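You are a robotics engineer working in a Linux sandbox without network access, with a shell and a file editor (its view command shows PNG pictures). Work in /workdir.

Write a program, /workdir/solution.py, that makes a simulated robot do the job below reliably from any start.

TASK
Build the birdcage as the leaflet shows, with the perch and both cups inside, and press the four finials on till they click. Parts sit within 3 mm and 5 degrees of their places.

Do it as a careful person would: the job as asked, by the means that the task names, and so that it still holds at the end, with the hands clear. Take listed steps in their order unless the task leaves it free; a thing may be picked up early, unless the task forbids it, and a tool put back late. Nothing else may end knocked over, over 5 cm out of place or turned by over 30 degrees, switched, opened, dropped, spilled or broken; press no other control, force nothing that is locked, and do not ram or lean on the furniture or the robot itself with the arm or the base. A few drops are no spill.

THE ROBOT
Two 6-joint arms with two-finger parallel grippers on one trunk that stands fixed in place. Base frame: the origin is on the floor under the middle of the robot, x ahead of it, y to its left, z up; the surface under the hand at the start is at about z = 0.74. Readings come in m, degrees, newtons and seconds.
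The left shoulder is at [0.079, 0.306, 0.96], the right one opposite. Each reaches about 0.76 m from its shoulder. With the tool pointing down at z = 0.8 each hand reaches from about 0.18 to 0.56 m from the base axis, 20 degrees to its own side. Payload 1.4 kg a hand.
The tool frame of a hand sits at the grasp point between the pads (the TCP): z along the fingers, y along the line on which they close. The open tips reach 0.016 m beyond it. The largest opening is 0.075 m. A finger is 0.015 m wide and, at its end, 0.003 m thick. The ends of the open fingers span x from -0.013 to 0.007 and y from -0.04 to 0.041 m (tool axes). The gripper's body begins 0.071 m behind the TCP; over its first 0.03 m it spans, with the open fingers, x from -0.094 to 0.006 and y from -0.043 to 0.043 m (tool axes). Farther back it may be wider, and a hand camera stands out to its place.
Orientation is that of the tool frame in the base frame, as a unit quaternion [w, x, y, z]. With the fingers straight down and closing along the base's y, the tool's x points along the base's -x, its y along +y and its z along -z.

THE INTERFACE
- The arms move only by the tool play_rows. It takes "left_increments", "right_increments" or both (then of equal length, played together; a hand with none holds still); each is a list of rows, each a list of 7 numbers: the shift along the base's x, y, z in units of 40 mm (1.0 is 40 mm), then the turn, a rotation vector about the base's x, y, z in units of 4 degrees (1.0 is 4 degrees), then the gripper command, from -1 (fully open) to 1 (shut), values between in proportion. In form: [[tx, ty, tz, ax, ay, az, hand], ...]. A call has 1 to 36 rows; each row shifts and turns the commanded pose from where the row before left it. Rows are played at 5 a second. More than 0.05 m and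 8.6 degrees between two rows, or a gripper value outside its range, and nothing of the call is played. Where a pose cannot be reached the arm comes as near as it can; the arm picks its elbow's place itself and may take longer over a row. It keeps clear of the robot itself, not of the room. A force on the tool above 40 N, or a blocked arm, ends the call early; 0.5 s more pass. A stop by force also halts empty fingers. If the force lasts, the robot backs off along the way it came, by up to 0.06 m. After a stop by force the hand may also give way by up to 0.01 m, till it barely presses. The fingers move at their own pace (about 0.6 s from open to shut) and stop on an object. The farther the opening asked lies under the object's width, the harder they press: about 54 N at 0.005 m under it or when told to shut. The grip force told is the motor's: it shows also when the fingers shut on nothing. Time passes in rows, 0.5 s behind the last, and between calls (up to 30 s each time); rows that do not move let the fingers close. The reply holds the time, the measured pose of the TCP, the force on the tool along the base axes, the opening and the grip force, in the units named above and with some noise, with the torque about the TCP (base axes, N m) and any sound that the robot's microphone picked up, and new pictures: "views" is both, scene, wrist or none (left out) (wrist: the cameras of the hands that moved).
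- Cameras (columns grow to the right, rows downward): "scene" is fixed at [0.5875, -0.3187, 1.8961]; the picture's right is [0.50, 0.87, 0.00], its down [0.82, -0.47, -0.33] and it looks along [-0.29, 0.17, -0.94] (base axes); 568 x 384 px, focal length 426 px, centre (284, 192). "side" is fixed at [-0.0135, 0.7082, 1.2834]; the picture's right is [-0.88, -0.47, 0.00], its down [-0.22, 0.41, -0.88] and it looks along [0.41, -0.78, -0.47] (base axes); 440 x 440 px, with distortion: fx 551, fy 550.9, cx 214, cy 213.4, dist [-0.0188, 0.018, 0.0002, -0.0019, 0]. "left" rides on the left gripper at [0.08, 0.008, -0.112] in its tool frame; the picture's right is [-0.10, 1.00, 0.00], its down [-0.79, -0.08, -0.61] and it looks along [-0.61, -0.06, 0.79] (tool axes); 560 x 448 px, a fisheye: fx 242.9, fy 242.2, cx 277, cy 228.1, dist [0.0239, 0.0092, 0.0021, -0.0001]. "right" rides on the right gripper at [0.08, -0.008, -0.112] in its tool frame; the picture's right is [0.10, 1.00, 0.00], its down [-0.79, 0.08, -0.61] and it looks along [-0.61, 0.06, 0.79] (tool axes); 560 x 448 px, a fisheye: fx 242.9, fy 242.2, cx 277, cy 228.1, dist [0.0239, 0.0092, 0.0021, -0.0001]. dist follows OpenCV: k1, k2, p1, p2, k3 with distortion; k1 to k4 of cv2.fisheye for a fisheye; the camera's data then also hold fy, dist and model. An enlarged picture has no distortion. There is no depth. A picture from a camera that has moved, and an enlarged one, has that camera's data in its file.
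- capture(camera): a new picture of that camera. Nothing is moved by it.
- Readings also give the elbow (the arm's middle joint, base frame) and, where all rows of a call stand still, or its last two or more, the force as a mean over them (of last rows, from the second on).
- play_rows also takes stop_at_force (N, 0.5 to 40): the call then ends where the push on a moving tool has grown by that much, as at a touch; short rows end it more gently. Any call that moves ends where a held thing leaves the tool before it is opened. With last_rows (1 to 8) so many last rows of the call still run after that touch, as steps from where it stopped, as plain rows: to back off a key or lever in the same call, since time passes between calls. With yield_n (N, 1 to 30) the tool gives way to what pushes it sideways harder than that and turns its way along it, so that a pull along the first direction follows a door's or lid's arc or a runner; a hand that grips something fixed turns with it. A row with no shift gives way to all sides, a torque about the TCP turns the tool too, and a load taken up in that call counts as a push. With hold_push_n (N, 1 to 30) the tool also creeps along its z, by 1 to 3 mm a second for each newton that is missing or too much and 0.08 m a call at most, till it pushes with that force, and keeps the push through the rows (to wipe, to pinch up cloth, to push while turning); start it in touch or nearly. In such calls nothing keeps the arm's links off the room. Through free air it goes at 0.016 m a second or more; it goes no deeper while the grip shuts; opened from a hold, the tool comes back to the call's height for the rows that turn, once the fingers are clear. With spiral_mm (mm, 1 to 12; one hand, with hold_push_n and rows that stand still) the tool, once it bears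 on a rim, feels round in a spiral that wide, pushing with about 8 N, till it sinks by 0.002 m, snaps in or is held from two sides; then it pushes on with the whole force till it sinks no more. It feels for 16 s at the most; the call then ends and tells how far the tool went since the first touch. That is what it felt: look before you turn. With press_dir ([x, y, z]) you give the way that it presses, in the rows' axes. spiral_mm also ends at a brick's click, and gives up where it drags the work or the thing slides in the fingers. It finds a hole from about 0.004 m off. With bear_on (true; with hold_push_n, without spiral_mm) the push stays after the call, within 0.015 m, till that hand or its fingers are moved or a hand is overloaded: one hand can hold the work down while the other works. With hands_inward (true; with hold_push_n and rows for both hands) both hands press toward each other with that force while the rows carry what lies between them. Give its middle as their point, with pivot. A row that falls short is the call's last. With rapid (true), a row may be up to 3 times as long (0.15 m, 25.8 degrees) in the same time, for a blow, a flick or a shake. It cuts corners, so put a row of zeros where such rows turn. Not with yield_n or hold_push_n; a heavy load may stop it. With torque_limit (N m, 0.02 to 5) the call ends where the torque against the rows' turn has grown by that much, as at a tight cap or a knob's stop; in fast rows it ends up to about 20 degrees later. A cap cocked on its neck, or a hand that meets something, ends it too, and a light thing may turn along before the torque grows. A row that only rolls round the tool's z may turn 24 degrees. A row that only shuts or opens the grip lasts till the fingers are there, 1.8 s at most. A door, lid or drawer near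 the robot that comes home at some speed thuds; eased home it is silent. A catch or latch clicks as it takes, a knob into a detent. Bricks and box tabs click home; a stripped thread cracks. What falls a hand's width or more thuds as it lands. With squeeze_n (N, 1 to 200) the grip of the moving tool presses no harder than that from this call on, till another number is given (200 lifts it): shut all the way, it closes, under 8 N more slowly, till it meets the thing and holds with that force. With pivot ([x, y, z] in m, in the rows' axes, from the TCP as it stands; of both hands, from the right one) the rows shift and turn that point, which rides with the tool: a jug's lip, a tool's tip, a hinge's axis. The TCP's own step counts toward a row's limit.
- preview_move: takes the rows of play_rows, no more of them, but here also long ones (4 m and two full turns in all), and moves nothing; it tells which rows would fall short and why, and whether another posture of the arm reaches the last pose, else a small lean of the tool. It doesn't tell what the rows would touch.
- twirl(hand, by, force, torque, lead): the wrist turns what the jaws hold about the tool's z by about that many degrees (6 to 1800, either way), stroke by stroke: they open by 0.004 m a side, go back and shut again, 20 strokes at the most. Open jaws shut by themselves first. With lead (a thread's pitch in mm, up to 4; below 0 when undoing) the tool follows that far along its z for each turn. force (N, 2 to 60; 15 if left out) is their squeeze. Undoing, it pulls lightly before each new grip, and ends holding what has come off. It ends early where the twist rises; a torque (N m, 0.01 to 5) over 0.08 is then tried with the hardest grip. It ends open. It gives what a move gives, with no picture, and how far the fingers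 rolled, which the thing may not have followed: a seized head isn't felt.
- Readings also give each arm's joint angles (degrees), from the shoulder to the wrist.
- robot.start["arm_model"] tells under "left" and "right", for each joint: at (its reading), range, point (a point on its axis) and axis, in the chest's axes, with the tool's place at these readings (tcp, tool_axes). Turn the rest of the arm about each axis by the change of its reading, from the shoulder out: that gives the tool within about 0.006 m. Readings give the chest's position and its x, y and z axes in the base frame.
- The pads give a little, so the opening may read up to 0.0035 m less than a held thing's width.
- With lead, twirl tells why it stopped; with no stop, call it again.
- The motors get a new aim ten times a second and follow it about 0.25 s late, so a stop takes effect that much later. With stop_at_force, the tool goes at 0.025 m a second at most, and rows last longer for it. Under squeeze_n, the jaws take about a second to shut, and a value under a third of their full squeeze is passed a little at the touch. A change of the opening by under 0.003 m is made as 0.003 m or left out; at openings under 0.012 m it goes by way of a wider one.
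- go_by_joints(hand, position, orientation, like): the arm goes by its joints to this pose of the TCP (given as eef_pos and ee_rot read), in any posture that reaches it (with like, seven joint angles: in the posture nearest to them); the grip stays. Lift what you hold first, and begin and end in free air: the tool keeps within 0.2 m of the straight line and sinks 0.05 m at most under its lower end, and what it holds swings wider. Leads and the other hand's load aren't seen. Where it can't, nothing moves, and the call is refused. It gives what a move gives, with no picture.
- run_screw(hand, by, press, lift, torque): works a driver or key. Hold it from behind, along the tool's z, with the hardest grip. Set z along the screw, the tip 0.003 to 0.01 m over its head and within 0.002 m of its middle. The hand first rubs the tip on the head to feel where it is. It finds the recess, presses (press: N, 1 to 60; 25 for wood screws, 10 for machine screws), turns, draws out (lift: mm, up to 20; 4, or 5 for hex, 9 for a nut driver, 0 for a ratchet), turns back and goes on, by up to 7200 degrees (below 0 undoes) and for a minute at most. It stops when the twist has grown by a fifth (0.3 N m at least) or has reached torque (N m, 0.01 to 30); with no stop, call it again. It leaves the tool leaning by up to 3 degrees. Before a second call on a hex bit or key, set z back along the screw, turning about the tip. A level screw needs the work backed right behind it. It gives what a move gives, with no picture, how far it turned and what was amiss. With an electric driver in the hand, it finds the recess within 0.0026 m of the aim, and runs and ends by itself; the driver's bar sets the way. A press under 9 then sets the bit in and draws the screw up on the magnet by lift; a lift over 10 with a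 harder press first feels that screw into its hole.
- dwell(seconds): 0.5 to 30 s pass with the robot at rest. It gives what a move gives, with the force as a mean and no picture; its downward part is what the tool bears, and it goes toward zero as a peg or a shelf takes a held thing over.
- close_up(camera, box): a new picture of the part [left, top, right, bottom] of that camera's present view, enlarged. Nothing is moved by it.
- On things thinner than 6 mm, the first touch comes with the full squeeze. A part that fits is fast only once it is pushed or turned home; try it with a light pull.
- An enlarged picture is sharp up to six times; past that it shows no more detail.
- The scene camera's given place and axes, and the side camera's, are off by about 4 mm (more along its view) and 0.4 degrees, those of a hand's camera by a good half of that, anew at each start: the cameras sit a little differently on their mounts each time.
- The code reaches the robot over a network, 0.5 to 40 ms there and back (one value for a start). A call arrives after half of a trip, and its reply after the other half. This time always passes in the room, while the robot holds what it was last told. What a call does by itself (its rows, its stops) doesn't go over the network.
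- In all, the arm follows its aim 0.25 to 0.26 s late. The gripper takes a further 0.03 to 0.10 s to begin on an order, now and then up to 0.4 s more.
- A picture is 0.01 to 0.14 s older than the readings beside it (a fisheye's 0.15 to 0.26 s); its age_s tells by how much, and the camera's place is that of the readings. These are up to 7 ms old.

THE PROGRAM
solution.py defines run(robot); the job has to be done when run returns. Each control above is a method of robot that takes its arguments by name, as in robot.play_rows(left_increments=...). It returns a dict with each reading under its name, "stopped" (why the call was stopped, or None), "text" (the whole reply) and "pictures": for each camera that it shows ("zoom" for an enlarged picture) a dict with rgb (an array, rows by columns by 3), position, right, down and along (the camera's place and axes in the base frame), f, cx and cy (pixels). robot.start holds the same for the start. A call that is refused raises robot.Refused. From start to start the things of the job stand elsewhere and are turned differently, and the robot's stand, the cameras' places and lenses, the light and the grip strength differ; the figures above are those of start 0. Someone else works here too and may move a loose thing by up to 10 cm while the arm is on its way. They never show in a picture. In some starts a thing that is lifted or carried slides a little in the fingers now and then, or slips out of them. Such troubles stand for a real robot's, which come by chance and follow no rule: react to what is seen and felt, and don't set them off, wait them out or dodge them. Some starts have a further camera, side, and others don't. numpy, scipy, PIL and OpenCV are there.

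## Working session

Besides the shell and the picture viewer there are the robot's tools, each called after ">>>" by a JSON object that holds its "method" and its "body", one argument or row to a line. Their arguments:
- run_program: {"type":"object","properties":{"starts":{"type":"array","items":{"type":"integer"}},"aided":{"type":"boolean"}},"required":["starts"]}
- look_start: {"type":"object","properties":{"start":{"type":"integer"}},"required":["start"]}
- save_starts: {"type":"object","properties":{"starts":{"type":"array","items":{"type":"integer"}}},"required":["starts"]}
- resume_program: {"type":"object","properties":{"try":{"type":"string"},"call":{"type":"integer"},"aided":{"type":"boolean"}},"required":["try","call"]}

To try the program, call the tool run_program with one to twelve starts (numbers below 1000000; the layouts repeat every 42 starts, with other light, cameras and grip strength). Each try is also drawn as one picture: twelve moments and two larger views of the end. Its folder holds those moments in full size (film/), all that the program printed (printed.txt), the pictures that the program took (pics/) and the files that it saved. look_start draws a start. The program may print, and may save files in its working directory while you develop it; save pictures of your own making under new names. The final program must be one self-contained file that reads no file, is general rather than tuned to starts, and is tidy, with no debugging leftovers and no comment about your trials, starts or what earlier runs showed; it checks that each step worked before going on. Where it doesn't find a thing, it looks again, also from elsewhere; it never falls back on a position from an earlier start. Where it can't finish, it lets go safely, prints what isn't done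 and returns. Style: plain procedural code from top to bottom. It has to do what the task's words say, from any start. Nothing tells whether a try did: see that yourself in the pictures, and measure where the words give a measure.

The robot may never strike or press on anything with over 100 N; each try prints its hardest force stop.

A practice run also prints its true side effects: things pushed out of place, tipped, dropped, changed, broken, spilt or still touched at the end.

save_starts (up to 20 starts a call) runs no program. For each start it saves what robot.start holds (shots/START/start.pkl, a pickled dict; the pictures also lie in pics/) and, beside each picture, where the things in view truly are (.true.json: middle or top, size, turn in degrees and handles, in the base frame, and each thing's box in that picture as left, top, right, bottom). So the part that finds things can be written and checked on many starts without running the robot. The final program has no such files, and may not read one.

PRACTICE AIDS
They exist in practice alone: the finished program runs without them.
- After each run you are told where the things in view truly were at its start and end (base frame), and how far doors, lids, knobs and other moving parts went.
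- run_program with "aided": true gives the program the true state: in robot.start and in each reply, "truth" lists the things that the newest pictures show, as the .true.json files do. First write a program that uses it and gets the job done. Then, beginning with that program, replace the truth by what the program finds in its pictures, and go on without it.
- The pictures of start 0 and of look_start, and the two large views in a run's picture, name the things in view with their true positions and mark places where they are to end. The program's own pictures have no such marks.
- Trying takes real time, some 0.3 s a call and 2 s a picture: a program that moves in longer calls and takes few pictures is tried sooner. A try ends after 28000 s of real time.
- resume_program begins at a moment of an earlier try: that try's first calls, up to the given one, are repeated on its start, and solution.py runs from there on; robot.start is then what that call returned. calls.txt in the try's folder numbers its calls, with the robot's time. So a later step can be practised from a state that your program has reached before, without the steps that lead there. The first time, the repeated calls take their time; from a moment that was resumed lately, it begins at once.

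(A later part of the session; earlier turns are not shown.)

```bash
cd /workdir; cat src/60_survey* ; cat src/90_job*
```

```text
# ---------------------------------------------------------------- finding things from above

WORK_AREA = ((0.16, 0.76), (-0.8, 0.62))      # in x and in y


def landing(cam, points, height, bases):
    """The spots on the table, or on top of one of the bases, that show at these points from this height over them."""
    pixels = project(cam, points)
    spots = on_level(cam, pixels, TABLE + height)
    for part, T in sorted(bodies_of(bases), key=lambda body: body[1][2, 3]):
        low, high = part['blocks'][0]
        higher = on_level(cam, pixels, T[2, 3] + high[2] + height)
        local = apply(inv(T), higher)
        spots = np.where(((local > low) & (local < high))[..., :2].all(-1, keepdims=True), higher, spots)
    return spots - height * Z


def covered(cam, points, bases=()):
    """Which points are out of the picture, or show behind or in front of a known thing other than the bases."""
    beyond = landing(cam, points, 2 * MM, bases) + 2 * MM * Z
    screens = [PLATFORM] + bodies_of(THINGS) + cam['screens']
    far = norm(points - cam['T'][:3, 3]) > cam.get('range', np.inf)
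    return far | ~in_frame(cam, project(cam, points)) | hidden(cam['T'][:3, 3], beyond, screens)


def scan(cam, bodies, yaws, count, bases):
    """The likeliest few places for bodies that are given in a frame standing on the table."""
    size = norm(corners_of(bodies)[:, :2]).max()
    cell, grain = (0.11, 0.005) if size > 0.05 else (0.05, 0.002)
    colours = np.unique(np.hstack([part['edges'][:, 12] for part, _ in bodies])).astype(int)
    fits = np.max([colour_map(cam, COLOURS[c]) for c in colours], 0)
    coloured = on_level(cam, np.argwhere(fits > 0.3)[:, ::-1], TABLE + 0.01)[:, :2]
    shifts = np.array(list(itertools.product(np.arange(-0.55 * cell, 0.55 * cell, grain), repeat=2)))
    found = []
    for middle in itertools.product(*(np.arange(low, high, cell) + cell / 2 for low, high in WORK_AREA)):
        if (np.abs(coloured - middle).max(1) < cell / 2 + size / 4).sum() < (100 if size > 0.05 else 2):
            continue
        spots = np.c_[shifts + middle, np.full(len(shifts), TABLE + 0.008)]
        free = shifts[~covered(cam, spots, bases)]
        level = int(np.clip(np.log2(grain * cam['f'] / norm(spots[0] - cam['T'][:3, 3])) + 0.6, 0, 3))
        for yaw in yaws if len(free) else []:
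            moved = [(part, place(*middle, TABLE, yaw) @ T) for part, T in bodies]
            e = expected_edges(cam, moved, [], np.eye(6)[:2])
            pick = RNG.permutation(len(e['pixels']))[:200]
            if len(pick) > 20:
                score = match(cam, e, pick, free, level) / (len(pick) + 30)
                found.append((score.max(), *(free[score.argmax()] + middle), yaw))
    best = []
    for _, x, y, yaw in sorted(found, reverse=True):
        if len(best) < count and all(np.hypot(x - T[0, 3], y - T[1, 3]) > min(size, 0.04) for T in best):
            best.append(place(x, y, TABLE, yaw))
    return best


def overlap(cam, part, T):
    """How well a body's silhouette and the patch of its colour round it cover each other, from 0 to 1."""
    hull = cv2.convexHull((project(cam, corners_of([(part, T)])) * 16).astype(np.int32))
    inside = cv2.fillConvexPoly(np.zeros(cam['rgb'].shape[:2], np.float32), hull, 1, shift=4)
    size = int(np.sqrt(inside.sum()) / 3) * 2 + 1
    seen = colour_map(cam, COLOURS[int(part['edges'][0, 12])]) * cv2.dilate(inside, np.ones((size, size)))
    return np.minimum(seen, inside).sum() / (np.maximum(seen, inside).sum() + 1)


def examine(robot, source, cam, guess, variants, favour=0.0):
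    """Fit each variant of a thing to a close-up round a guess: the best one's share, index and place."""
    bodies = [[(part, guess @ T) for part, T in variant] for variant in variants]
    zoom = enlarged(robot, source, cam, corners_of(sum(bodies, [])))
    size = norm(corners_of(variants[0])[:, :2]).max()
    ahead = unit(guess[:3, 3] - cam['T'][:3, 3])
    twists = np.vstack([freedom(guess, (4, 4, 0), (0, 0, min(0.3 / size, 20))), np.r_[ahead * 6 * MM, 0, 0, 0]])
    fits = [fit([zoom], variant, twists, [PLATFORM] + bodies_of(THINGS)) for variant in bodies]
    covers = [overlap(zoom, variant[0][0], f['move'] @ variant[0][1]) for f, variant in zip(fits, bodies)]
    k = int(np.argmax(np.array([f['share'] for f in fits]) + 2.5 * np.array(covers) + favour))
    T = fits[k]['move'] @ guess
    T = place(*on_level(cam, project(cam, T[:3, 3]), guess[2, 3]), yaw_of(T))
    return max(fits[k]['share'] * min(fits[k]['count'] / 40, 1), covers[k] - 0.3), k, T


def rests_of(name):
    """The ways a loose thing may lie on the table: the yaws to scan, and the poses to tell apart up close."""
    if name in FINIALS or name in CUPS and name in FALLEN:
        return np.arange(0, 360, 45), [turn(a * DEG * Z) @ lying(name) for a in range(0, 360, 60)] + [np.eye(4)]
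    yaws = {'floor': np.arange(0, 180, 8), 'roof': np.arange(0, 180, 8), 'leaflet': np.arange(-15, 16, 5)}
    return yaws.get(name, [0]), [np.eye(4)] + [turn(np.pi * Z)] * (name == 'floor')


def parts_on(name):
    return {'rack': {part: IN_RACK[part] for part in racked()}, 'floor': PLACED}.get(name, {})


def enter(name, T):
    THINGS.update({name: T, **{part: T @ seat for part, seat in parts_on(name).items()}})


def spot(robot, source, cam, names):
    """Look for things of one kind in a picture, and enter those that are found."""
    names = [name for name in names if name not in [*THINGS, *PLACED, *in_hand()]]
    if not names:
        return
    yaws, rests = rests_of(names[0])
    variants = [[(shape_of(name), rest @ T) for name, T in {names[0]: np.eye(4), **parts_on(names[0])}.items()]
                for rest in rests]
    bases = [base for base in ('floor', 'rack', 'roof') if base in THINGS and FALLEN & {*names} & {*CUPS, *FINIALS}]
    alike = bodies_of(name for name in [*FINIALS, 'door panel'] if name in THINGS and names[0] in FINIALS)
    doubtful = []
    for guess in scan(cam, variants[0], np.array(yaws) * DEG, len(names) + 3, bases):
        point = guess[:3, 3] + 0.008 * Z
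        if names and not covered(cam, point[None], bases)[0]:
            guess[:3, 3] = landing(cam, point, 0.008, bases)
            share, k, T = examine(robot, source, cam, guess, variants)
            if hidden(cam['T'][:3, 3], T[None, :3, 3] + 0.008 * Z, alike, 8 * MM)[0]:
                continue
            if share > 0.55 and vacant(T):
                enter(names.pop(0), T @ rests[k])
            elif share > 0.35 and not any(norm((tried - T)[:2, 3]) < 0.025 for tried in SPOILT):
                doubtful.append((share, T, rests[k]))
    for _, T, rest in sorted(doubtful, key=lambda d: -d[0]):
        if names and vacant(T):
            enter(names.pop(0), T @ rest)


def vacant(T):
    """Whether no known thing takes up this spot."""
    return gap(carried(T, np.array([[0, 0, 0.008, 0.0]])), bodies_of(THINGS)) > 3 * MM


def from_above(robot):
    cam = camera(robot.capture(camera='scene')['pictures']['scene'])
    return dict(cam, screens=arm_bodies('left') + arm_bodies('right'))


def spot_all(robot, source, cam):
    for names in (['floor'], ['roof'], ['leaflet'], ['rack'], ['water cup'], FINIALS, ['seed cup']):
        spot(robot, source, cam, names)


def in_hand():
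    return [arm['load'][0] for arm in ARMS.values() if arm['load']]


def racked():
    """The parts that ought to stand in the rack."""
    return [name for name in IN_RACK if name not in [*PLACED, *FALLEN, *in_hand()]]


def missing():
    return [name for name in ['floor', 'rack', 'roof', *IN_RACK, *CUPS, *FINIALS] if name not in [*THINGS, *in_hand()]]


def footing(name, T):
    """The level frame under a thing at this pose, on the table or on whatever it has landed on."""
    level = corners_of([(shape_of(name), T)])[:, 2].min()
    return place(*apply(T, grip_of(name)['point'])[:2], level if level > TABLE + 6 * MM else TABLE, yaw_of(T))


def loose():
    return [name for name in ['roof', *CUPS, *FINIALS] if name in THINGS and name not in PLACED
            and (name in FALLEN or footing(name, THINGS[name])[2, 3] == TABLE)]


def forget_moved(robot, cam):
    """Forget the loose things that a picture from above no longer shows at their places."""
    for name in loose():
        T = THINGS.pop(name)
        guess = footing(name, T)
        if covered(cam, guess[None, :3, 3] + 0.008 * Z)[0] \
                or examine(robot, 'scene', cam, guess, [[(shape_of(name), inv(guess) @ T)]])[0] > 0.4:
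            THINGS[name] = T


def search_by_hand(robot, above):
    """Look for what is missing with the hands' cameras, above all where the picture from above is blind."""
    spots = np.array([(*spot, TABLE + 0.008) for spot in itertools.product(*(np.arange(*s, 0.02) for s in WORK_AREA))])
    blind, screens = spots[covered(above, spots)], [PLATFORM] + bodies_of(THINGS)
    for x, y in itertools.product((0.28, 0.45, 0.6), (-0.15, -0.45, 0.15)):
        hand = 'left' if y > 0 else 'right'
        options = viewpoints(hand, (x, y, TABLE), (0.22, 0.3), 0.045) if missing() and not ARMS[hand]['load'] else []
        if len(options):
            near = blind[norm(blind[:, :2] - (x, y)) < 0.2]
            lenses = (true_tool(hand, options) @ ARMS[hand]['mount'])[:, :3, 3]
            unseen = np.array([hidden(lens, near, screens).sum() for lens in lenses])
            score = np.minimum(leeway(options), 0.5) - 0.02 * unseen + RNG.normal(size=len(options)) * 0.1
            park(robot, other(hand))
            travel(robot, hand, options[score.argmax()])
            spot_all(robot, hand, dict(snapshot(robot, hand), range=0.52))


def survey(robot, anew=False):
    """Find whatever is not known, from above and failing that with the hands' cameras."""
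    if not (missing() or anew):
        return
    for hand in ARMS:
        park(robot, hand)
    above = from_above(robot)
    forget_moved(robot, above)
    spot_all(robot, 'scene', above)
    search_by_hand(robot, above)
    for name in [name for name in missing() if name in IN_RACK and 'rack' in THINGS]:
        FALLEN.discard(name)        # it may have dropped back into its slot, which the hand will see
        THINGS[name] = THINGS['rack'] @ IN_RACK[name]
    if missing():
        raise Trouble('nowhere to be seen: ' + ', '.join(missing()))


def wake(robot):
    for table in (THINGS, PLACED, FALLEN, SPOILT):
        table.clear()
    for hand in SIDE:
        T = reading(robot.start, hand)
        ARMS[hand] = {'aim': T, 'grip': -1.0, 'load': None, 'heard': '', 'error': np.zeros(len(ERROR_SPREAD)),
                      'doubt': np.diag(ERROR_SPREAD ** 2), 'looked from': joints(hand, T)}
    take_readings(robot.start)
    for hand in SIDE:
        find_mount(hand, robot.start['pictures'][hand])


# ---------------------------------------------------------------- the job

STEPS = [CUPS, ['perch'], POSTS, PANELS[:3], ['door panel'], ['roof'], FINIALS]


def learn_arms(robot):
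    rack = ['rack', *IN_RACK]
    for hand, sights in (('right', [['floor'], ['roof'], ['floor']]), ('left', [['floor'], rack, rack, ['floor']])):
        park(robot, other(hand))
        calibrate(robot, hand, [(names, 2) for names in sights])


def deliver(robot, hand):
    """Bring a hand's load where its plan says; after three failures, back to where it came from."""
    plan = ARMS[hand]['plan']
    plan['tries'] += 1
    if plan['tries'] > 3:
        put_down(robot, hand, plan['start'])
    elif 'seat' in plan:
        fit_load(robot, hand, plan['seat'])
    else:
        put_down(robot, hand, plan['goal'])


def carry_out(robot, plan):
    SPOILT.append(THINGS[plan['name']] @ plan['grasp'])
    take(robot, plan)
    deliver(robot, plan['hand'])
    SPOILT.pop()


def lay_floor(robot, goal, moves):
    """One move toward laying the floor at its place, with the small parts standing clear; true when it is so."""
    names = [name for name in moves if moves[name] < 5 and awkward(name, goal)]
    plan = next(filter(None, (plan_aside(name, goal) for name in names)), None)
    if plan:
        moves[plan['name']] += 1
    elif norm(THINGS['floor'][:3, 3] - goal[:3, 3]) < 0.012 and angle(THINGS['floor'][:3, 0], goal[:3, 0]) < 6 * DEG:
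        return True
    else:
        survey(robot, anew=True)
        if any(moves[name] < 5 and awkward(name, goal) and name not in names for name in moves):
            return False
        plan = plan_floor(goal) or plan_pull(goal)
    if not plan:
        raise Trouble('the floor cannot be brought to its place')
    (pull_floor if 'hook' in plan else carry_out)(robot, plan)
    return False


def plan_small(name):
    """Fit a cup or a finial or, where that cannot be done from where it is, move it."""
    floor = THINGS['floor']
    goals = floor @ np.vstack(SEATS[kind_of(name)][free_seats(name)])
    plan = None if lies(name) else plan_move(name, goals, approach_of(name))
    return dict(plan, seat=inv(floor) @ plan['goal']) if plan else plan_aside(name, floor)


def add_one(robot, step):
    """One move toward fitting these parts; true when all of them are in."""
    names = [name for name in step if name not in PLACED]
    if not names:
        return True
    if names[0] in CUPS + FINIALS:
        plans = map(plan_small, sorted(names, key=lies, reverse=True))
    else:
        plans = (dict(plan, seat=inv(THINGS['floor']) @ plan['goal']) for plan in rehearse(names, {}))
    plan = next(filter(None, plans), None)
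    if not plan:
        raise Trouble('out of reach: ' + ', '.join(names))
    carry_out(robot, plan)
    return False


def persist(robot, action, *arguments):
    """Repeat an action till it gives a result; after a mishap, back off, look round and finish what was begun."""
    mishaps = 0
    for _ in range(40):
        try:
            for hand in ARMS if mishaps else []:
                draw_back(robot, hand)
            survey(robot)
            for hand in [hand for hand in ARMS if ARMS[hand]['load']]:
                deliver(robot, hand)
                survey(robot)
            result = action(robot, *arguments)
            if result is not False:
                return result
            mishaps = 0
        except (Trouble, robot.Refused, np.linalg.LinAlgError) as trouble:
            mishaps += 1
            if mishaps > 6:
                raise Trouble(str(trouble))
    raise Trouble('the work makes no headway')


def withdraw(robot):
    """Put back whatever the hands still hold, and take them clear."""
    for hand, arm in ARMS.items():
        for _ in range(3):
            with contextlib.suppress(Trouble, robot.Refused):
                draw_back(robot, hand)
                if arm['load']:
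                    set_down(robot, hand, arm['plan']['start'])
                park(robot, hand)
                break


def run(robot):
    wake(robot)
    try:
        persist(robot, learn_arms)
        persist(robot, lay_floor, work_place(), dict.fromkeys(FINIALS + CUPS, 0))
        for step in STEPS:
            persist(robot, add_one, step)
    except Exception as trouble:        # whatever it was, the hands are to end empty and clear
        print(f'Given up: {trouble}. Not fitted:', ', '.join(name for name in sum(STEPS, []) if name not in PLACED))
    withdraw(robot)
```

```bash
cd /workdir; cat src/70_planning*
```

```text
# ---------------------------------------------------------------- choosing grasps and places

HOVER = 0.05        # how far over a thing the open hand stops to look at it
CLEAR = 0.025       # how far over its seat's mouth a part is brought
TILTS = np.array([pointing(0, tilt) for tilt in np.arange(-180, 180, 5) * DEG])


def grasps_of(name, T, askew=False):
    """Tool poses in a thing's frame that close about level and come from above while it stands at T.

    Askew, they take no heed of how it is turned."""
    grip, upright = grip_of(name), turn(-rotation_of(T) * bool(askew))
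    yaws = np.array([shift(grip['point']) @ upright @ turn(yaw * Z) for yaw in grip['yaws']])
    grasps = np.vstack(yaws[:, None] @ TILTS @ shift(-grip['pad']))
    tools = T @ grasps
    return grasps[(np.abs(tools[:, 2, 1]) < 0.27) & (tools[:, 2, 2] < -0.55)]


def raised(tools, height):
    """Tool poses higher up by so much; those by the robot's platform are drawn away from it as well."""
    result = np.array(tools)
    result[..., :3, 3] += height * (Z + X * np.clip((0.21 - tools[..., 0, 3:]) / 0.03, 0, 1))
    return result


def ease(hand, tools, height):
    """How well tool poses, and the way up from them, suit an arm; below -5 they cannot be taken.

    An arm that is nearly stretched out has little reach in hand, and wobbles."""
    low, high = posture(hand, tools), posture(hand, raised(tools, height))
    free, elbow = np.minimum(leeway(low), leeway(high)), np.minimum(low[..., 2], high[..., 2])
    tilt = np.arctan2(-tools[..., 2, 0], -tools[..., 2, 2])
    score = np.minimum(free / (25 * DEG), 1) - 0.5 * (tilt / (45 * DEG) - 0.25) ** 2 - 2 * np.abs(tools[..., 2, 1])
    score -= (np.clip(62 * DEG - elbow, 0, 1) / (25 * DEG)) ** 2
    return np.where((free > 4 * DEG) & (np.abs(tilt) < 56 * DEG), score, -9)


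def roominess(hand, tools, height, opening, bodies):
    """The same for the room round the hand."""
    way = np.array([raised(tools, h) for h in np.linspace(0, height, int(height / 0.03) + 2)])
    room = room_for(hand, posture(hand, way), opening, bodies).min(0)
    return np.where(room > 2.5 * MM, np.minimum(room / (8 * MM), 1), -9)


def blindness(hand, tools, points, bodies):
    """How nearly the bodies hide these points from the hand's camera at these tool poses, from 0 to 1."""
    lenses, points = (tools @ ARMS[hand]['mount'])[:, None, :3, 3], points[:, None]
    sight = points + np.linspace(0.15, 0.9, 14)[:, None] * (lenses - points)
    return np.clip(1 - gap(np.pad(sight, ((0, 0), (0, 0), (0, 1))), bodies) / 0.01, 0, 1)


def shunned(tools):
    """How like these tool poses are to grasps that have failed."""
    return sum(np.exp(-((tools - T) ** 2 * [1, 1, 1, 600]).sum((-1, -2)) / 0.6) for T in SPOILT)


def plan_move(name, goals, drop, costs=0.0, askew=0.0):
    """The best hand, grasp and goal for lifting a thing and lowering it by so much to a goal.

    Askew is how much wider the hand opens in order to pinch it whichever way it lies."""
    start, goals, opening, plans = THINGS[name], np.array(goals), grip_of(name)['opening'] + askew, []
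    for hand in ARMS:
        grasps = grasps_of(name, start, askew)
        grasps = grasps[ease(hand, start @ grasps, HOVER) > -5]
        score = ease(hand, goals[:, None] @ grasps, drop) - np.reshape(costs, (-1, 1))
        score += ease(hand, start @ grasps, HOVER) - np.minimum(0.7 * shunned(start @ grasps), 2.5)
        useful = np.nonzero(score.max(0) > -5)[0]
        if not len(useful):
            continue
        bodies = obstacles(name) if name == 'floor' else obstacles()
        score[:, useful] += roominess(hand, start @ grasps[useful], HOVER, opening, bodies)
        order = np.argsort(-score, axis=None)[:min((score > -4).sum(), 3000)]
        for first in range(0, len(order), 200):
            goal, grasp = np.unravel_index(order[first:first + 200], score.shape)
            tools = goals[goal] @ grasps[grasp]
            total = score[goal, grasp] + roominess(hand, tools, drop, opening, obstacles(name))
            if name not in PANELS:
                up = grip_of(name)['depth'] * Z
                total -= blindness(hand, shift(up) @ tools, goals[goal, :3, 3] + up / 3, obstacles(name)[1:])
            k = total.argmax()
            if total[k] > -4:
                plans.append({'score': total[k], 'name': name, 'hand': hand, 'grasp': grasps[grasp[k]],
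                              'goal': goals[goal[k]], 'askew': askew})
                break
    return best_of(plans)


def best_of(plans):
    return max(filter(None, plans), key=lambda plan: plan['score'], default=None)


def approach_of(name):
    """How high over its seat a part arrives: a panel has to pass the posts' pins too."""
    return grip_of(name)['depth'] + CLEAR + (0.015 if name in PANELS else 0)


def reach(name, floors):
    """For floor poses and each of a part's seats, how well the best grasp suits both taking and fitting."""
    goals = floors[:, None, None] @ SEATS[kind_of(name)]
    result = np.full(goals.shape[:3], -9.0)
    for hand in ARMS:
        grasps = grasps_of(name, THINGS[name])
        taking = ease(hand, THINGS[name] @ grasps, HOVER)
        for grasp, score in zip(grasps[taking > -5], taking[taking > -5]):
            result = np.maximum(result, np.minimum(score, ease(hand, goals @ grasp, approach_of(name))))
    return result.max(-1)


def worst_reach(names, floors, free):
    """How well like parts can be shared out among these seats, judged by the hardest one."""
    table = [reach(name, floors) for name in names]
    return np.max([np.min([np.ones(len(floors))] + [row[:, k] for row, k in zip(table, order)], 0)
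                   for order in itertools.permutations(free, len(names))], 0)


def free_seats(name):
    taken = [T[:3, 3] for T in PLACED.values()] + [np.ones(3)]
    return [k for k, seat in enumerate(SEATS[kind_of(name)]) if norm(taken - seat[0, :3, 3]).min() > MM]


@contextlib.contextmanager
def imagining(floor, placed):
    """Plan as if the floor lay at this pose with these further parts, as {name: seat}, built in."""
    saved = dict(THINGS), dict(PLACED)
    PLACED.update(placed)
    THINGS.update({name: floor @ seat for name, seat in PLACED.items()}, floor=floor)
    yield
    for table, entries in zip((THINGS, PLACED), saved):
        table.clear()
        table.update(entries)


def rehearse(names, known):
    """Plans that fit all these parts, in the order whose hardest move is the easiest; none if they cannot be."""
    key = tuple((name, *free_seats(name)) for name in names)
    if key not in known:
        orders, floor = [], THINGS['floor']
        for name, k in [(name, k) for name in names for k in free_seats(name)]:
            plan = plan_move(name, floor @ SEATS[kind_of(name)][k], approach_of(name))
            if plan:
                with imagining(floor, {name: inv(floor) @ plan['goal']}):
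                    orders.append([plan] + rehearse([like for like in names if like != name], known))
        known[key] = max((plans for plans in orders if len(plans) == len(names)), key=merit, default=[])
    return known[key]


def merit(plans):
    scores = [plan['score'] for plan in plans] or [-9]
    return min(scores) + 0.1 * np.mean(scores)


def footprint(T, margin):
    """The floor's place and the room round it, as a body."""
    return bulk(((-106 - margin, -81 - margin, 0), (106 + margin, 81 + margin, 200))), T


def floor_places():
    """Poses in front of the robot where the floor would be clear of all big things."""
    floors = np.array([place(x, y, TABLE, yaw * DEG) for x in np.arange(0.28, 0.43, 0.02)
                       for y in np.arange(-0.2, 0.15, 0.02) for yaw in range(0, 360, 15)])
    balls = carried(floors, part_balls(SHAPES['floor']))
    room = gap(balls, bodies_of(name for name in THINGS if name not in ['floor', *CUPS, *FINIALS]))
    return floors[(room > 0.018) & (balls[..., 0].min(1) > 0.215)]


def rehearse_cage(floor):
    """The merit of the hardest step of building the cage on a floor that lies at this pose."""
    placed, merits = {}, []
    for step in (['perch'], POSTS, PANELS[:3], ['door panel'], ['roof']):
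        with imagining(floor, placed):
            plans = rehearse(step, {})
        placed.update({plan['name']: inv(floor) @ plan['goal'] for plan in plans})
        merits.append(merit(plans))
    return min(merits)


def work_place():
    """Where the floor should lie so that the arms can bring every part to its seat."""
    floors = floor_places()
    score = worst_reach(POSTS, floors, range(4))
    best = np.argsort(-score)[:150]
    floors, score = floors[best], score[best]
    for names in (['perch'], ['long panel'], ['door panel'], ['short panel 1', 'short panel 2'], ['roof']):
        score = np.minimum(score, worst_reach(names, floors, range(len(names))))
    score = np.minimum(score, [handiness(FINIALS[0], shift(-0.25 * Y) @ T[None], T)[0] for T in floors])
    score += [0.1 * np.clip((plan_move('floor', [T], 0.03) or {'score': 0})['score'] / 3, 0, 1) for T in floors]
    rehearsed = []
    for k in np.argsort(-score)[:10]:
        rehearsed.append((rehearse_cage(floors[k]), k))
        if max(rehearsed)[0] > 3.7 - 0.15 * len(rehearsed):
            break
    if max(rehearsed)[0] < -5:
        raise Trouble('there is no place to build the cage')
    return floors[max(rehearsed)[1]]


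def plan_floor(goal):
    """Bring the floor to its place, or as near to it as one grasp allows."""
    floors = floor_places()
    floors = floors[gap(carried(floors, part_balls(SHAPES['floor'])), bodies_of(CUPS + FINIALS)) > 0.012]
    costs = 1.5 + 4 * norm(floors[:, :3, 3] - goal[:3, 3]) + 0.7 * norm(floors[:, :3, 0] - goal[:3, 0])
    return plan_move('floor', [goal, *floors], 0.03, np.r_[0, costs])


def handiness(name, spots, floor):
    """How well a round part could be brought from each of these spots to the hardest of its seats."""
    grasps = np.array([[shift(grip_of(name)['point']) @ pointing(yaw * DEG, tilt * DEG) for yaw in range(0, 360, 30)]
                       for tilt in (0, 15, 30, 45)])
    result = []
    for hand in ARMS:
        taking = ease(hand, spots[:, None, None] @ grasps, HOVER).max(-1)
        fitting = ease(hand, floor @ SEATS[kind_of(name)][:, :1, None] @ grasps, approach_of(name)).max(-1)
        result.append(np.minimum(taking[:, None], fitting).max(-1))
    return np.max(result, 0).min(-1)


def room_round(name, floor):
    """What a small part has to keep out of: a cup the floor's place, a finial also the cage's shadow."""
    return footprint(floor, 70 if name in FINIALS else 15)


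def lies(name):
    return THINGS[name][2, 2] < 0.7


def awkward(name, floor):
    """Whether a cup or a finial has to be moved before it can be fitted."""
    T = THINGS[name]
    near = gap(carried(T, part_balls(shape_of(name))), [room_round(name, floor)]) < 0
    return lies(name) or near or footing(name, T)[2, 3] > TABLE or handiness(name, T[None], floor)[0] < 0.2


def plan_aside(name, floor):
    """Stand a cup or a finial on an open, handy spot; a finial that is hard to stand up is first laid handier."""
    spots = np.array([place(x, y, TABLE) for x in np.arange(0.24, 0.56, 0.04) for y in np.arange(-0.6, 0.45, 0.04)])
    balls = carried(spots, np.array([[0, 0, 0, 0.03]]))
    room = gap(balls, bodies_of(thing for thing in THINGS if thing != name))
    free = (room > 0.012) & (gap(balls, [room_round(name, floor)]) > 0)
    spots, room = spots[free], room[free]
    cost = 0.5 * norm(spots[:, :3, 3] - THINGS[name][:3, 3]) + 8 * np.maximum(0.04 - room, 0)
    cost += np.minimum(2 * (0.7 - np.minimum(handiness(name, spots, floor), 0.7)), 2)
    spots = np.vstack(spots[:, None] @ [turn(yaw * DEG * Z) for yaw in range(0, 360, 30)])
    cost = np.repeat(cost, 12)
    leans = np.array([0, 10, 20] if lies(name) else [0]) * DEG
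    rests = np.array([shift(lying(name)[2, 3] * np.sin(lean) * Z) @ turn(lean * Y) for lean in leans])
    plan = plan_move(name, np.vstack(spots[:, None] @ rests), 0.03, np.ravel(cost[:, None] + 2 * leans))
    if not lies(name) or plan and plan['score'] > 1.5:
        return plan
    grasps, laid = grasps_of(name, lying(name)), spots @ lying(name)
    grasps = grasps[(rests[-1] @ grasps)[:, 2, 2] < -0.55]
    handy = np.max([np.minimum(ease(hand, laid[:, None] @ grasps, HOVER),
                               ease(hand, (spots @ rests[-1])[:, None] @ grasps, 0.03)).max(-1) for hand in ARMS], 0)
    cost += 2 * (1 - np.maximum(handy, -1)) + (norm(spots[:, :3, 3] - THINGS[name][:3, 3]) < 0.05)
    return best_of([plan, plan_move(name, laid, 0.03, cost)]) or plan_move(name, laid, 0.03, cost, 0.011)


def plan_pull(goal):
    """Where the floor cannot be gripped: how to draw it nearer by a recess, along a line through its middle."""
    floor, bodies, plans = THINGS['floor'], obstacles('floor'), []
    turns = np.array([pointing(yaw * DEG, tilt * DEG) for yaw in ROUND for tilt in (0, 10, 20, 30, 40)])
    for (x, y), length, hand in itertools.product(RECESSES.values(), (-0.1, -0.06, 0.06, 0.1), ARMS):
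        way = floor[:3, :3] @ unit(np.array([x, y, 0.0])) * length
        if gap(carried(shift(way) @ floor, part_balls(SHAPES['floor'])), bodies[1:]) < 0.01:
            continue
        tools = shift(apply(floor, (x * MM, y * MM, (FLOOR_TOP - 6) * MM))) @ turns @ shift(-FINGERTIP)
        score = np.min([ease(hand, T, HOVER) + roominess(hand, T, HOVER, 0, bodies)
                        for T in (tools, shift(way) @ tools)], 0)
        if score.max() > -4:
            plans.append({'score': score.max() + 30 * way @ unit(goal[:3, 3] - floor[:3, 3]), 'hand': hand,
                          'hook': inv(floor) @ tools[score.argmax()], 'way': way})
    return best_of(plans)
```

```bash
cd /workdir; cat src/75_handling*; cat src/80_fitting*
```

```text
# ---------------------------------------------------------------- taking and setting down

def settle(robot, hand, T):
    """Creep to a true tool pose against the joints' friction; where the fingertips bear on something, ease off."""
    for _ in range(3):
        if ARMS[hand]['force'][2] < 10 and norm(true_tool(hand)[:3, 3] - T[:3, 3]) > MM:
            play(robot, hand, [aimed(hand) + 0.6 * (posture(hand, T) - joints(hand, ARMS[hand]['read']))])
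    if ARMS[hand]['force'][2] >= 10:
        unload(robot, hand)


def commanded(hand):
    return true_tool(hand, aimed(hand))


def nudge(robot, hand, move, step=0.01, **options):
    """Move the commanded pose by a motion of the world, which keeps its lead over the friction."""
    T = commanded(hand)
    return play(robot, hand, paced(hand, [aimed(hand), *posture(hand, between(T, move @ T, 4))], step), **options)


def lift(robot, hand, height, **options):
    return nudge(robot, hand, raised(commanded(hand), height) @ inv(commanded(hand)), **options)


def levers(hand):
    """How far the tool rises for a radian of each joint."""
    heights = frames(hand, aimed(hand) + 1e-6 * np.eye(7, 6))[-1][:, 2, 3]
    return (heights[:6] - heights[6]) / 1e-6


def give(hand):
    """How far the soft joints give for each newton that the hand presses down with."""
    return (levers(hand) ** 2 / STIFFNESS).sum()


def press_down(robot, hand, depth, force):
    """Lower the hand by up to this depth, in small steps, till it bears with this force."""
    longest = np.clip(7 * give(hand), 1.5 * MM, 3.5 * MM)
    for step in np.diff(np.linspace(0, depth, int(np.ceil(max(depth, 0) / longest)) + 1)):
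        if ARMS[hand]['force'][2] > force:
            break
        if play(robot, hand, posture(hand, between(commanded(hand), shift(-step * Z) @ commanded(hand), 2))):
            break


def unload(robot, hand):
    """Take back the push that the soft joints store."""
    if ARMS[hand]['force'][2] > 4:
        nudge(robot, hand, shift((ARMS[hand]['force'][2] - 2) * give(hand) * Z), 0.005)


def see(robot, hand, names, slack, least=0.4):
    """Find things with a hand's camera, small ones also in a close-up."""
    cam, points = snapshot(robot, hand), corners_of(bodies_of(names))
    cams = [cam] if np.ptp(points, axis=0).max() > 0.06 else [cam, enlarged(robot, hand, cam, points)]
    if not locate(hand, cams, names, slack, least):
        lose(names[0])


def see_rest(robot, hand, name, T):
    """Look closely at how a small part near this pose has come to rest; gives its pose, or None."""
    rests, guess = rests_of(name)[1], footing(name, T)
    favour = np.array([0.2 * (angle((guess @ rest)[:3, 2], T[:3, 2]) < 30 * DEG) for rest in rests])
    variants = [[(shape_of(name), rest)] for rest in rests]
    share, k, found = examine(robot, hand, snapshot(robot, hand), guess, variants, favour)
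    return found @ rests[k] if share > 0.45 else None


def lose(name):
    """Forget a thing that is not where it was, with what stands on it, so that it is looked for anew."""
    for gone in cage() if name == 'floor' else ['rack', *racked()] if name in racked() else [name]:
        del THINGS[gone]
    raise Trouble(f'the {name} is not where it was')


def cage():
    return ['floor', *PLACED]


def see_load(hand, cams, slack=0.0):
    """Find how the load sits between the fingers: about as it was gripped, unless it has clearly slid or swung.

    Slack (mm) is given with pictures of the other hand. Only those show how far it has slid down."""
    arm, tool = ARMS[hand], true_tool(hand)
    name, screens = arm['load'][0], [PLATFORM] + [(part, shift(-3 * MM * Z) @ T) for part, T in bodies_of(THINGS)]
    pad, T = tool @ shift(grip_of(name)['pad']), tool @ arm['gripped']

    def seen(drop, shifts, turns):
        twists = np.vstack([freedom(pad, np.hypot(shifts, slack), np.hypot(turns, slack / 3)),
                            freedom(T, turns=(0, 0, 3 * (name == 'roof')))])
        found = fit(cams, [(shape_of(name), shift(-drop * Z) @ T)], twists, screens)
        pose = found['move'] @ shift(-drop * Z) @ T
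        possible = not drop or found['count'] > 25 and pose[2, 3] > arm['plan']['goal'][2, 3] - 5 * MM
        return found['share'] * possible, inv(tool) @ pose

    share, held = seen(0, (1, 0.4, 1), (0.5, 1, 0.5))
    if share < (0.72 if slack else 0.62):
        drops, shifts = ((0.002, 0.01, 0.02), (3, 0.6, 3)) if slack else ((0, 0), (1.6, 0.6, 1))
        slid = max((seen(drop, shifts, (1.2, 5, 1.2)) for drop in drops), key=lambda s: s[0])
        if slid[0] > max(share + (0.05 if slack else 0.12), 0.45):
            share, held = slid
            arm['gripped'] = held
    if share > 0.3:
        arm['load'] = (name, held)
    if share > 0.55 and (slack or name == 'roof'):
        arm['gripped'] = held


def take(robot, plan):
    """Come down on a thing, looking on the way, grip it and lift it."""
    name, hand, grasp = plan['name'], plan['hand'], plan['grasp']
    arm, grip = ARMS[hand], grip_of(name)
    park(robot, other(hand))
    arm['grip'] = 1 - 2 * (grip['opening'] + plan['askew']) / WIDEST
    travel(robot, hand, posture(hand, raised(THINGS[name] @ grasp, HOVER)))
    if name in loose() and len(rests_of(name)[1]) > 1:
        expected = THINGS.pop(name)
        seen = see_rest(robot, hand, name, expected)
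        if seen is not None:
            THINGS[name] = seen
        if seen is None or angle(seen[:3, 2], expected[:3, 2]) > 20 * DEG:
            raise Trouble(f'the {name} does not lie as it seemed')
    see(robot, hand, [name] + [n for n in ['rack', *racked()] if name in racked() and n != name], 2.5)
    line(robot, hand, raised(THINGS[name] @ grasp, 0.022))
    see(robot, hand, [name], 1.0, 0.25 if name in racked() else 0.4)
    line(robot, hand, THINGS[name] @ grasp, 0.01)
    settle(robot, hand, THINGS[name] @ grasp)
    held = inv(true_tool(hand)) @ THINGS[name]
    set_grip(robot, hand, 0, squeeze_n=grip['squeeze'])
    if abs(arm['opening'] - grip['width'] + MM) > 3.5 * MM + plan['askew']:
        set_grip(robot, hand, grip['opening'] + plan['askew'], squeeze_n=200)
        lift(robot, hand, HOVER)
        lose(name)
    arm['gripped'] = shift((held - inv(grasp))[:3, 3] * [1, 0, 1]) @ inv(grasp)
    arm['load'] = (name, arm['gripped'])
    arm['plan'] = dict(plan, start=THINGS.pop(name), tries=0)
    if lift(robot, hand, grip['lift']):
        raise Trouble(f'the {name} does not lift')
    if name in FALLEN:
        draw_back(robot, hand)


def let_go(robot, hand, T):
    """Open the hand, leaving its load at T, and draw it up."""
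    arm = ARMS[hand]
    unload(robot, hand)
    name, arm['load'] = arm['load'][0], None
    THINGS[name] = T
    set_grip(robot, hand, grip_of(name)['opening'], squeeze_n=200)
    nudge(robot, hand, shift(0.03 * Z), 0.012)


def set_down(robot, hand, goal):
    """Carry the load to a place on the table or in the rack, and let it go there once it stands."""
    arm, name = ARMS[hand], ARMS[hand]['load'][0]
    travel(robot, hand, posture(hand, shift(0.035 * Z) @ goal @ inv(arm['load'][1])))
    cams, over = [snapshot(robot, hand)], 0.02 if name in IN_RACK else 0.003
    if name in IN_RACK:
        locate(hand, cams, ['rack', *racked()], 0.5)
    see_load(hand, cams)
    for attempt in range(12 if name in IN_RACK else 1):
        stray = RNG.normal(size=3) * [1, 1, 0] * min(attempt, 2) * MM
        line(robot, hand, shift(over * Z + stray) @ goal @ inv(arm['load'][1]), 0.008)
        press_down(robot, hand, over + 0.02, 3)
        if load_pose(hand)[2, 3] < goal[2, 3] + 6 * MM:
            break
    let_go(robot, hand, goal)


def put_down(robot, hand, goal):
    """Set the load on the table, and look at how it has come to rest."""
    name = ARMS[hand]['load'][0]
    set_down(robot, hand, goal)
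    if name in CUPS + FINIALS:
        seen = see_rest(robot, hand, name, THINGS.pop(name))
        if seen is not None:
            THINGS[name] = seen
    else:
        see(robot, hand, [name], 3)


def pull_floor(robot, plan):
    """Hook the fingertips into a recess and slide the floor over the table; it then has to be found anew."""
    hand = plan['hand']
    park(robot, other(hand))
    ARMS[hand]['grip'] = 1 - 2 * 0.004 / WIDEST
    travel(robot, hand, posture(hand, shift(0.03 * Z) @ THINGS['floor'] @ plan['hook']))
    see(robot, hand, ['floor'], 2.5)
    line(robot, hand, THINGS['floor'] @ plan['hook'], 0.008)
    settle(robot, hand, THINGS['floor'] @ plan['hook'])
    del THINGS['floor']
    nudge(robot, hand, shift(plan['way']), 0.006, stop_at_force=25)
    nudge(robot, hand, shift(-0.008 * unit(plan['way'])))
    nudge(robot, hand, shift(HOVER * Z))
    line(robot, hand, shift(0.03 * Z) @ commanded(hand))


def draw_back(robot, hand):
    """Raise a hand, with what it holds, till it is clear of everything."""
    arm = ARMS[hand]
    unload(robot, hand)
    heights = np.arange(0, 0.2, 0.01)
    q = posture(hand, np.array([raised(commanded(hand), h) for h in heights]))
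    count = np.argmax(np.r_[leeway(q) < 0, True])
    room = room_for(hand, q[:count], arm['opening'], surroundings(hand), arm['load']) if count else [0]
    height = heights[np.argmax(np.minimum(room, 0.012))]
    if height and lift(robot, hand, height, stop_at_force=20) and arm['load']:
        let_go(robot, hand, load_pose(hand))        # it is stuck fast


# ---------------------------------------------------------------- fitting parts into the cage

SUNK = 4.2 * MM     # a point this far under the rim has entered its mouth


def nearest_post(point):
    return min(POSTS, key=lambda post: norm(PLACED[post][:3, 3] - point))


def entries_of(name, seat, sense=1):
    """How a part enters its seat: its pose on the floor at each mouth, its point that leads, the parts it meets.

    A part with several mouths to find is held at a slant, in either sense, so that it finds them one by one."""
    depth = grip_of(name)['depth']
    if name in PANELS:
        half = shape_of(name)['blocks'][0, 1, 0]
        corners, slant, inset = np.array([half * X, -half * X]), 0.009 / (2 * half) * Y, 0.8 * MM
    elif name == 'roof':
        corners, slant, inset = np.c_[sorted(CORNERS), np.zeros(4)] * MM, 2 * DEG * X - 2.9 * DEG * Y, 0
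    else:
        lead = -depth * Z * (name in ['perch', *POSTS])
        return [(shift(depth * Z) @ seat, lead, [nearest_post(seat[:3, 3]), 'roof'] if name in FINIALS else [])]
    return [(seat @ shift(depth * Z + corner - inset * unit(corner)) @ turn(sense * slant) @ shift(-corner), corner,
             [nearest_post(apply(seat, corner))]) for corner in sense * corners]


def height_over(hand, pose, point=(0, 0, 0)):
    """How far a point of the load is above where it would be at this pose on the floor."""
    return apply(load_pose(hand), point)[2] - apply(THINGS['floor'] @ pose, point)[2]


def see_cage(robot, eyes, point=None):
    """Find the cage with these hands' cameras, with close-ups of a point on it; gives the pictures."""
    cams = []
    for eye in eyes:
        views = [snapshot(robot, eye)]
        if point is not None:
            around = apply(THINGS['floor'], point) + 0.012 * np.vstack([np.eye(3), -np.eye(3)])
            views.append(enlarged(robot, eye, views[0], around))
        if cams:
            locate(eye, views, cage(), 0, 0.45)
        elif not locate(eye, views, cage(), 1.0, 0.33):
            lose('floor')
        cams += views
    return cams


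def move_load(hand, way):
    """Correct where the load is taken to be."""
    arm = ARMS[hand]
    arm['gripped'] = inv(true_tool(hand)) @ shift(way) @ load_pose(hand)
    arm['load'] = (arm['load'][0], arm['gripped'])


def feel_length(robot, hand, pose, point):
    """The load stands on the rim of its mouth: that tells how far it really reaches out of the fingers."""
    arm = ARMS[hand]
    see_cage(robot, [hand])
    if abs(height_over(hand, pose, point)) > 5 * MM:
        arm['load'] = (arm['load'][0], inv(arm['plan']['grasp']))
    if height_over(hand, pose, point) < -6 * MM:
        raise Trouble(f'the {arm["load"][0]} does not touch where it should')
    move_load(hand, -height_over(hand, pose, point) * Z)


def touch_rim(robot, hand, pose, point):
    """Lower the load a little beside its mouth till it touches."""
    beside = RNG.choice((-6.5, 6.5)) * MM * true_tool(hand)[:3, 1] * [1, 1, 0]
    line(robot, hand, shift(beside + 0.022 * Z) @ THINGS['floor'] @ pose @ inv(ARMS[hand]['load'][1]), 0.008)
    press_down(robot, hand, 0.03 + 7 * give(hand), 7)
    feel_length(robot, hand, pose, point)


def miss(robot, hand, eyes, pose, point, met):
    """Look how far sideways the load's leading point is off its mouth."""
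    cams = see_cage(robot, eyes, apply(pose, point))
    mouth, felt = apply(THINGS['floor'] @ pose, point), height_over(hand, pose, point)
    see_load(hand, cams, 2.0 * (eyes != [hand]))
    if eyes == [hand]:      # its own eye tells the direction of the point, and the touch has told its height
        view = cams[0]['T'][:3, 3] - apply(load_pose(hand), point)
        move_load(hand, view / view[2] * (felt - height_over(hand, pose, point)))
    if met:
        screens = bodies_of(name for name in cage() if name not in met) + load_bodies(hand)
        found = fit(cams, bodies_of(met), freedom(THINGS[met[0]], (0.4, 0.4, 0.3), (0.5, 0.5, 1)), screens)
        mouth = apply(found['move'], mouth) if found['share'] > 0.35 else mouth
    return (apply(load_pose(hand), point) - mouth) * [1, 1, 0]


def peck(robot, hand, pose, point, sideways, up, down):
    """Lift the load, move it sideways, turn it about its point to match the pose, and lower it again."""
    T = commanded(hand) @ ARMS[hand]['load'][1]
    T = shift(sideways) @ about(apply(T, point), rotation_of(THINGS['floor'] @ pose @ inv(T))) @ commanded(hand)
    heights = np.r_[up, np.linspace(up, up - down, int(down / 0.0017) + 2)]
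    play(robot, hand, posture(hand, np.array([shift(h * Z) @ T for h in heights])))


def feel_in(robot, hand, eyes, pose, point, met):
    """Try again and again, looking at each miss, till the load's point sinks into its mouth.

    Later tries stray on purpose, along the line on which the eyes are least to be trusted."""
    arm, name, watched, stray = ARMS[hand], ARMS[hand]['load'][0], eyes != [hand], np.zeros(3)
    across = unit(true_tool(hand)[:3, 1] * [1, 1, 0])
    unsure, outward = across if watched else np.cross(across, Z), (THINGS['floor'] @ pose)[:3, :3] @ unit(point)
    for attempt, amount in enumerate((0, 0, 0, 1, -1, 2, -2, 0, 3, -3, 1.5, -1.5, 0.5)):
        off = miss(robot, hand, eyes, pose, point, met)
        short = name in PANELS and off @ outward < -3 * MM
        if height_over(hand, pose, point) < -SUNK and norm(off) < 7 * MM and not short:
            return
        if height_over(hand, pose, point) < -0.015:
            break
        up = max(0.0025 - height_over(hand, pose, point), 0.003) + max(arm['force'][2], 0) * give(hand)
        borne = attempt or arm['force'][2] > 5
        if borne and watched:       # a push on one corner bends the wrist aside, so measure with it lifted off
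            peck(robot, hand, pose, point, np.zeros(3), up + 0.002, 0.002)
            off, borne = miss(robot, hand, eyes, pose, point, met), False
        before, stray = stray, (amount * unsure + RNG.normal(size=3) * [1, 1, 0] * 0.04 * attempt) * MM
        if borne:
            peck(robot, hand, pose, point, stray - before - 0.9 * (off - before), up, 0.007)
        else:
            peck(robot, hand, pose, point, stray - off, 0, np.clip(height_over(hand, pose, point) + 0.002, 0, 0.008))
        press_down(robot, hand, height_over(hand, pose, point) + 0.007, 7)
        if not watched and height_over(hand, pose, point) < -SUNK:
            return
        if not watched and height_over(hand, pose, point) > 2.5 * MM and arm['force'][2] > 7:
            feel_length(robot, hand, pose, point)
    raise Trouble(f'the {name} does not go in')


def slide_home(robot, hand, eye, seat):
    """Lower a part that has entered till it sits; where it sticks, ease it and line it up anew."""
    arm, name = ARMS[hand], ARMS[hand]['load'][0]
    near_enough = (6 if name in PANELS else 4.5 if name in CUPS else 3) * MM
    for _ in range(4):
        height = height_over(hand, seat)
        if name in PANELS + ['roof']:
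            level = shift((height + commanded(hand)[2, 3] - true_tool(hand)[2, 3]) * Z) @ THINGS['floor'] @ seat
            nudge(robot, hand, level @ inv(commanded(hand) @ arm['load'][1]))
        if height > 0.02:
            nudge(robot, hand, shift((0.006 - height) * Z), 0.008, stop_at_force=14)
        press_down(robot, hand, height_over(hand, seat) + 0.004 + 8 * give(hand), 8)
        if name != 'roof' and height_over(hand, seat) < near_enough:
            return
        sideways = -miss(robot, hand, [eye], seat, np.zeros(3), [])
        if height_over(hand, seat) < near_enough:
            return
        unload(robot, hand)
        peck(robot, hand, seat, np.zeros(3), sideways * min(1, 1.5 * MM / (norm(sideways) + 1e-9)), 0.003, 0.002)
    raise Trouble(f'the {name} does not go home')


def press_till_click(robot, hand, seat):
    """Press a finial straight down on its pin, harder and harder, till its catch is heard."""
    arm, lowest = ARMS[hand], true_tool(hand)[2, 3] - height_over(hand, seat) - 0.002
    press_down(robot, hand, true_tool(hand)[2, 3] - lowest, 4)
    start, height, clicked = commanded(hand), true_tool(hand)[2, 3], False
    for push in range(4, 60, 4):
        if clicked or arm['force'][2] > 33 or true_tool(hand)[2, 3] < lowest - 8 * give(hand):
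            break
        clicked = 'snap' in arm['heard']
        sunk = posture(hand, shift((true_tool(hand)[2, 3] - height) * Z) @ start)
        if play(robot, hand, [sunk - push * levers(hand) / STIFFNESS] * 2):
            break
    play(robot, hand, [posture(hand, shift((true_tool(hand)[2, 3] - height) * Z) @ start)] * 2)
    if 'snap' not in arm['heard']:
        raise Trouble(f'the {arm["load"][0]} does not click')


def watch(robot, hand, seat):
    """Have the free hand look at the top of the cage from the side, best face on to a seat; false if it cannot."""
    eye, (name, held), goal = other(hand), ARMS[hand]['load'], THINGS['floor'] @ seat
    middle = apply(THINGS['floor'], (0, 0, 0.15))
    options = viewpoints(eye, (middle + goal[:3, 3] * [1, 1, 0] + middle * [0, 0, 1]) / 2, (0.17, 0.21, 0.25, 0.3),
                         0.04, (30, 45, 60, 75))
    lowered = arm_bodies(hand, posture(hand, goal @ inv(held)))
    options = options[room_for(eye, options, WIDEST, lowered) > 0.04] if len(options) else options
    if not len(options):
        return False
    places = (true_tool(eye, options) @ ARMS[eye]['mount'])[:, :3, 3]
    mouths = np.array([apply(THINGS['floor'] @ pose, point) for pose, point, _ in entries_of(name, seat)])
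    screens = lowered + [PLATFORM] + bodies_of(thing for thing in THINGS if thing not in cage())
    view = unit(places - mouths.mean(0))
    score = np.minimum(leeway(options), 0.4) - 2 * norm(places - middle) - 0.15 * np.abs(options[:, 5])
    score -= np.abs(view[:, 2] - 0.45) + [hidden(lens, mouths, screens).mean() for lens in places]
    score += (name in PANELS) * np.minimum(np.abs(view @ goal[:3, 1]), 0.75)
    travel(robot, eye, options[np.argmax(score + RNG.normal(size=len(score)) * 0.02)])
    return True


def check_seat(robot, eye, name):
    """Look whether a part that was let go is in its seat; if not, it counts as loose again."""
    cams = see_cage(robot, [eye])
    screens = bodies_of(part for part in cage() if part != name)
    middle = corners_of(bodies_of([name])).mean(0)
    near = fit(cams, bodies_of([name]), freedom(shift(middle), (1, 1, 1.5), (0.7, 0.7, 1)), screens)
    if near['count'] < 25 or near['share'] > 0.5:
        return
    wide = freedom(shift(middle), (2, 2, 4), (7, 7, 3))
    far = max((fit(cams, bodies_of([name]), wide, screens) for _ in range(3)), key=lambda found: found['share'])
    way = np.maximum(apply(far['move'], middle) - middle, [-1, -1, 0])      # it cannot have sunk
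    off = norm(way) > 6 * MM or norm(rotation_of(far['move'])) > 5 * DEG
    if off and far['share'] > max(near['share'] + 0.2, 0.5) or near['share'] < 0.25 and (off or far['share'] < 0.35):
        del PLACED[name]
        FALLEN.add(name)
        THINGS[name] = far['move'] @ THINGS[name]
        if far['share'] <= 0.5:
            del THINGS[name]
        raise Trouble(f'the {name} does not sit right')


def fit_load(robot, hand, seat):
    """Bring the load to its seat, which is given on the floor, and fit it there.

    A hand sees a panel edge on, and the roof hides the cage from it, so for these the other hand watches."""
    arm, name, eyes = ARMS[hand], ARMS[hand]['load'][0], [hand]
    travel(robot, hand, posture(hand, shift(approach_of(name) * Z) @ THINGS['floor'] @ seat @ inv(arm['load'][1])))
    if name in PANELS + ['roof'] and watch(robot, hand, seat):
        eyes = [other(hand)] + [hand] * (name in PANELS)
    if hand not in eyes:
        see_load(hand, [snapshot(robot, hand)])
    see_load(hand, see_cage(robot, eyes), 3.5 * (eyes != [hand]))
    above = shift((0.027 if name in PANELS else 0.007) * Z) @ THINGS['floor']
    entries = max((entries_of(name, seat, sense) for sense in (1, -1)),
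                  key=lambda entries: leeway(posture(hand, above @ entries[0][0] @ inv(arm['load'][1]))))
    if eyes == [hand]:
        touch_rim(robot, hand, *entries[0][:2])
    else:
        line(robot, hand, above @ entries[0][0] @ inv(arm['load'][1]), 0.008)
    arm['heard'] = ''
    for entry in entries:
        feel_in(robot, hand, eyes, *entry)
    if name in FINIALS:
        press_till_click(robot, hand, seat)
    else:
        slide_home(robot, hand, eyes[0], seat)
    let_go(robot, hand, THINGS['floor'] @ seat)
    PLACED[name] = seat
    check_seat(robot, eyes[0], name)
```

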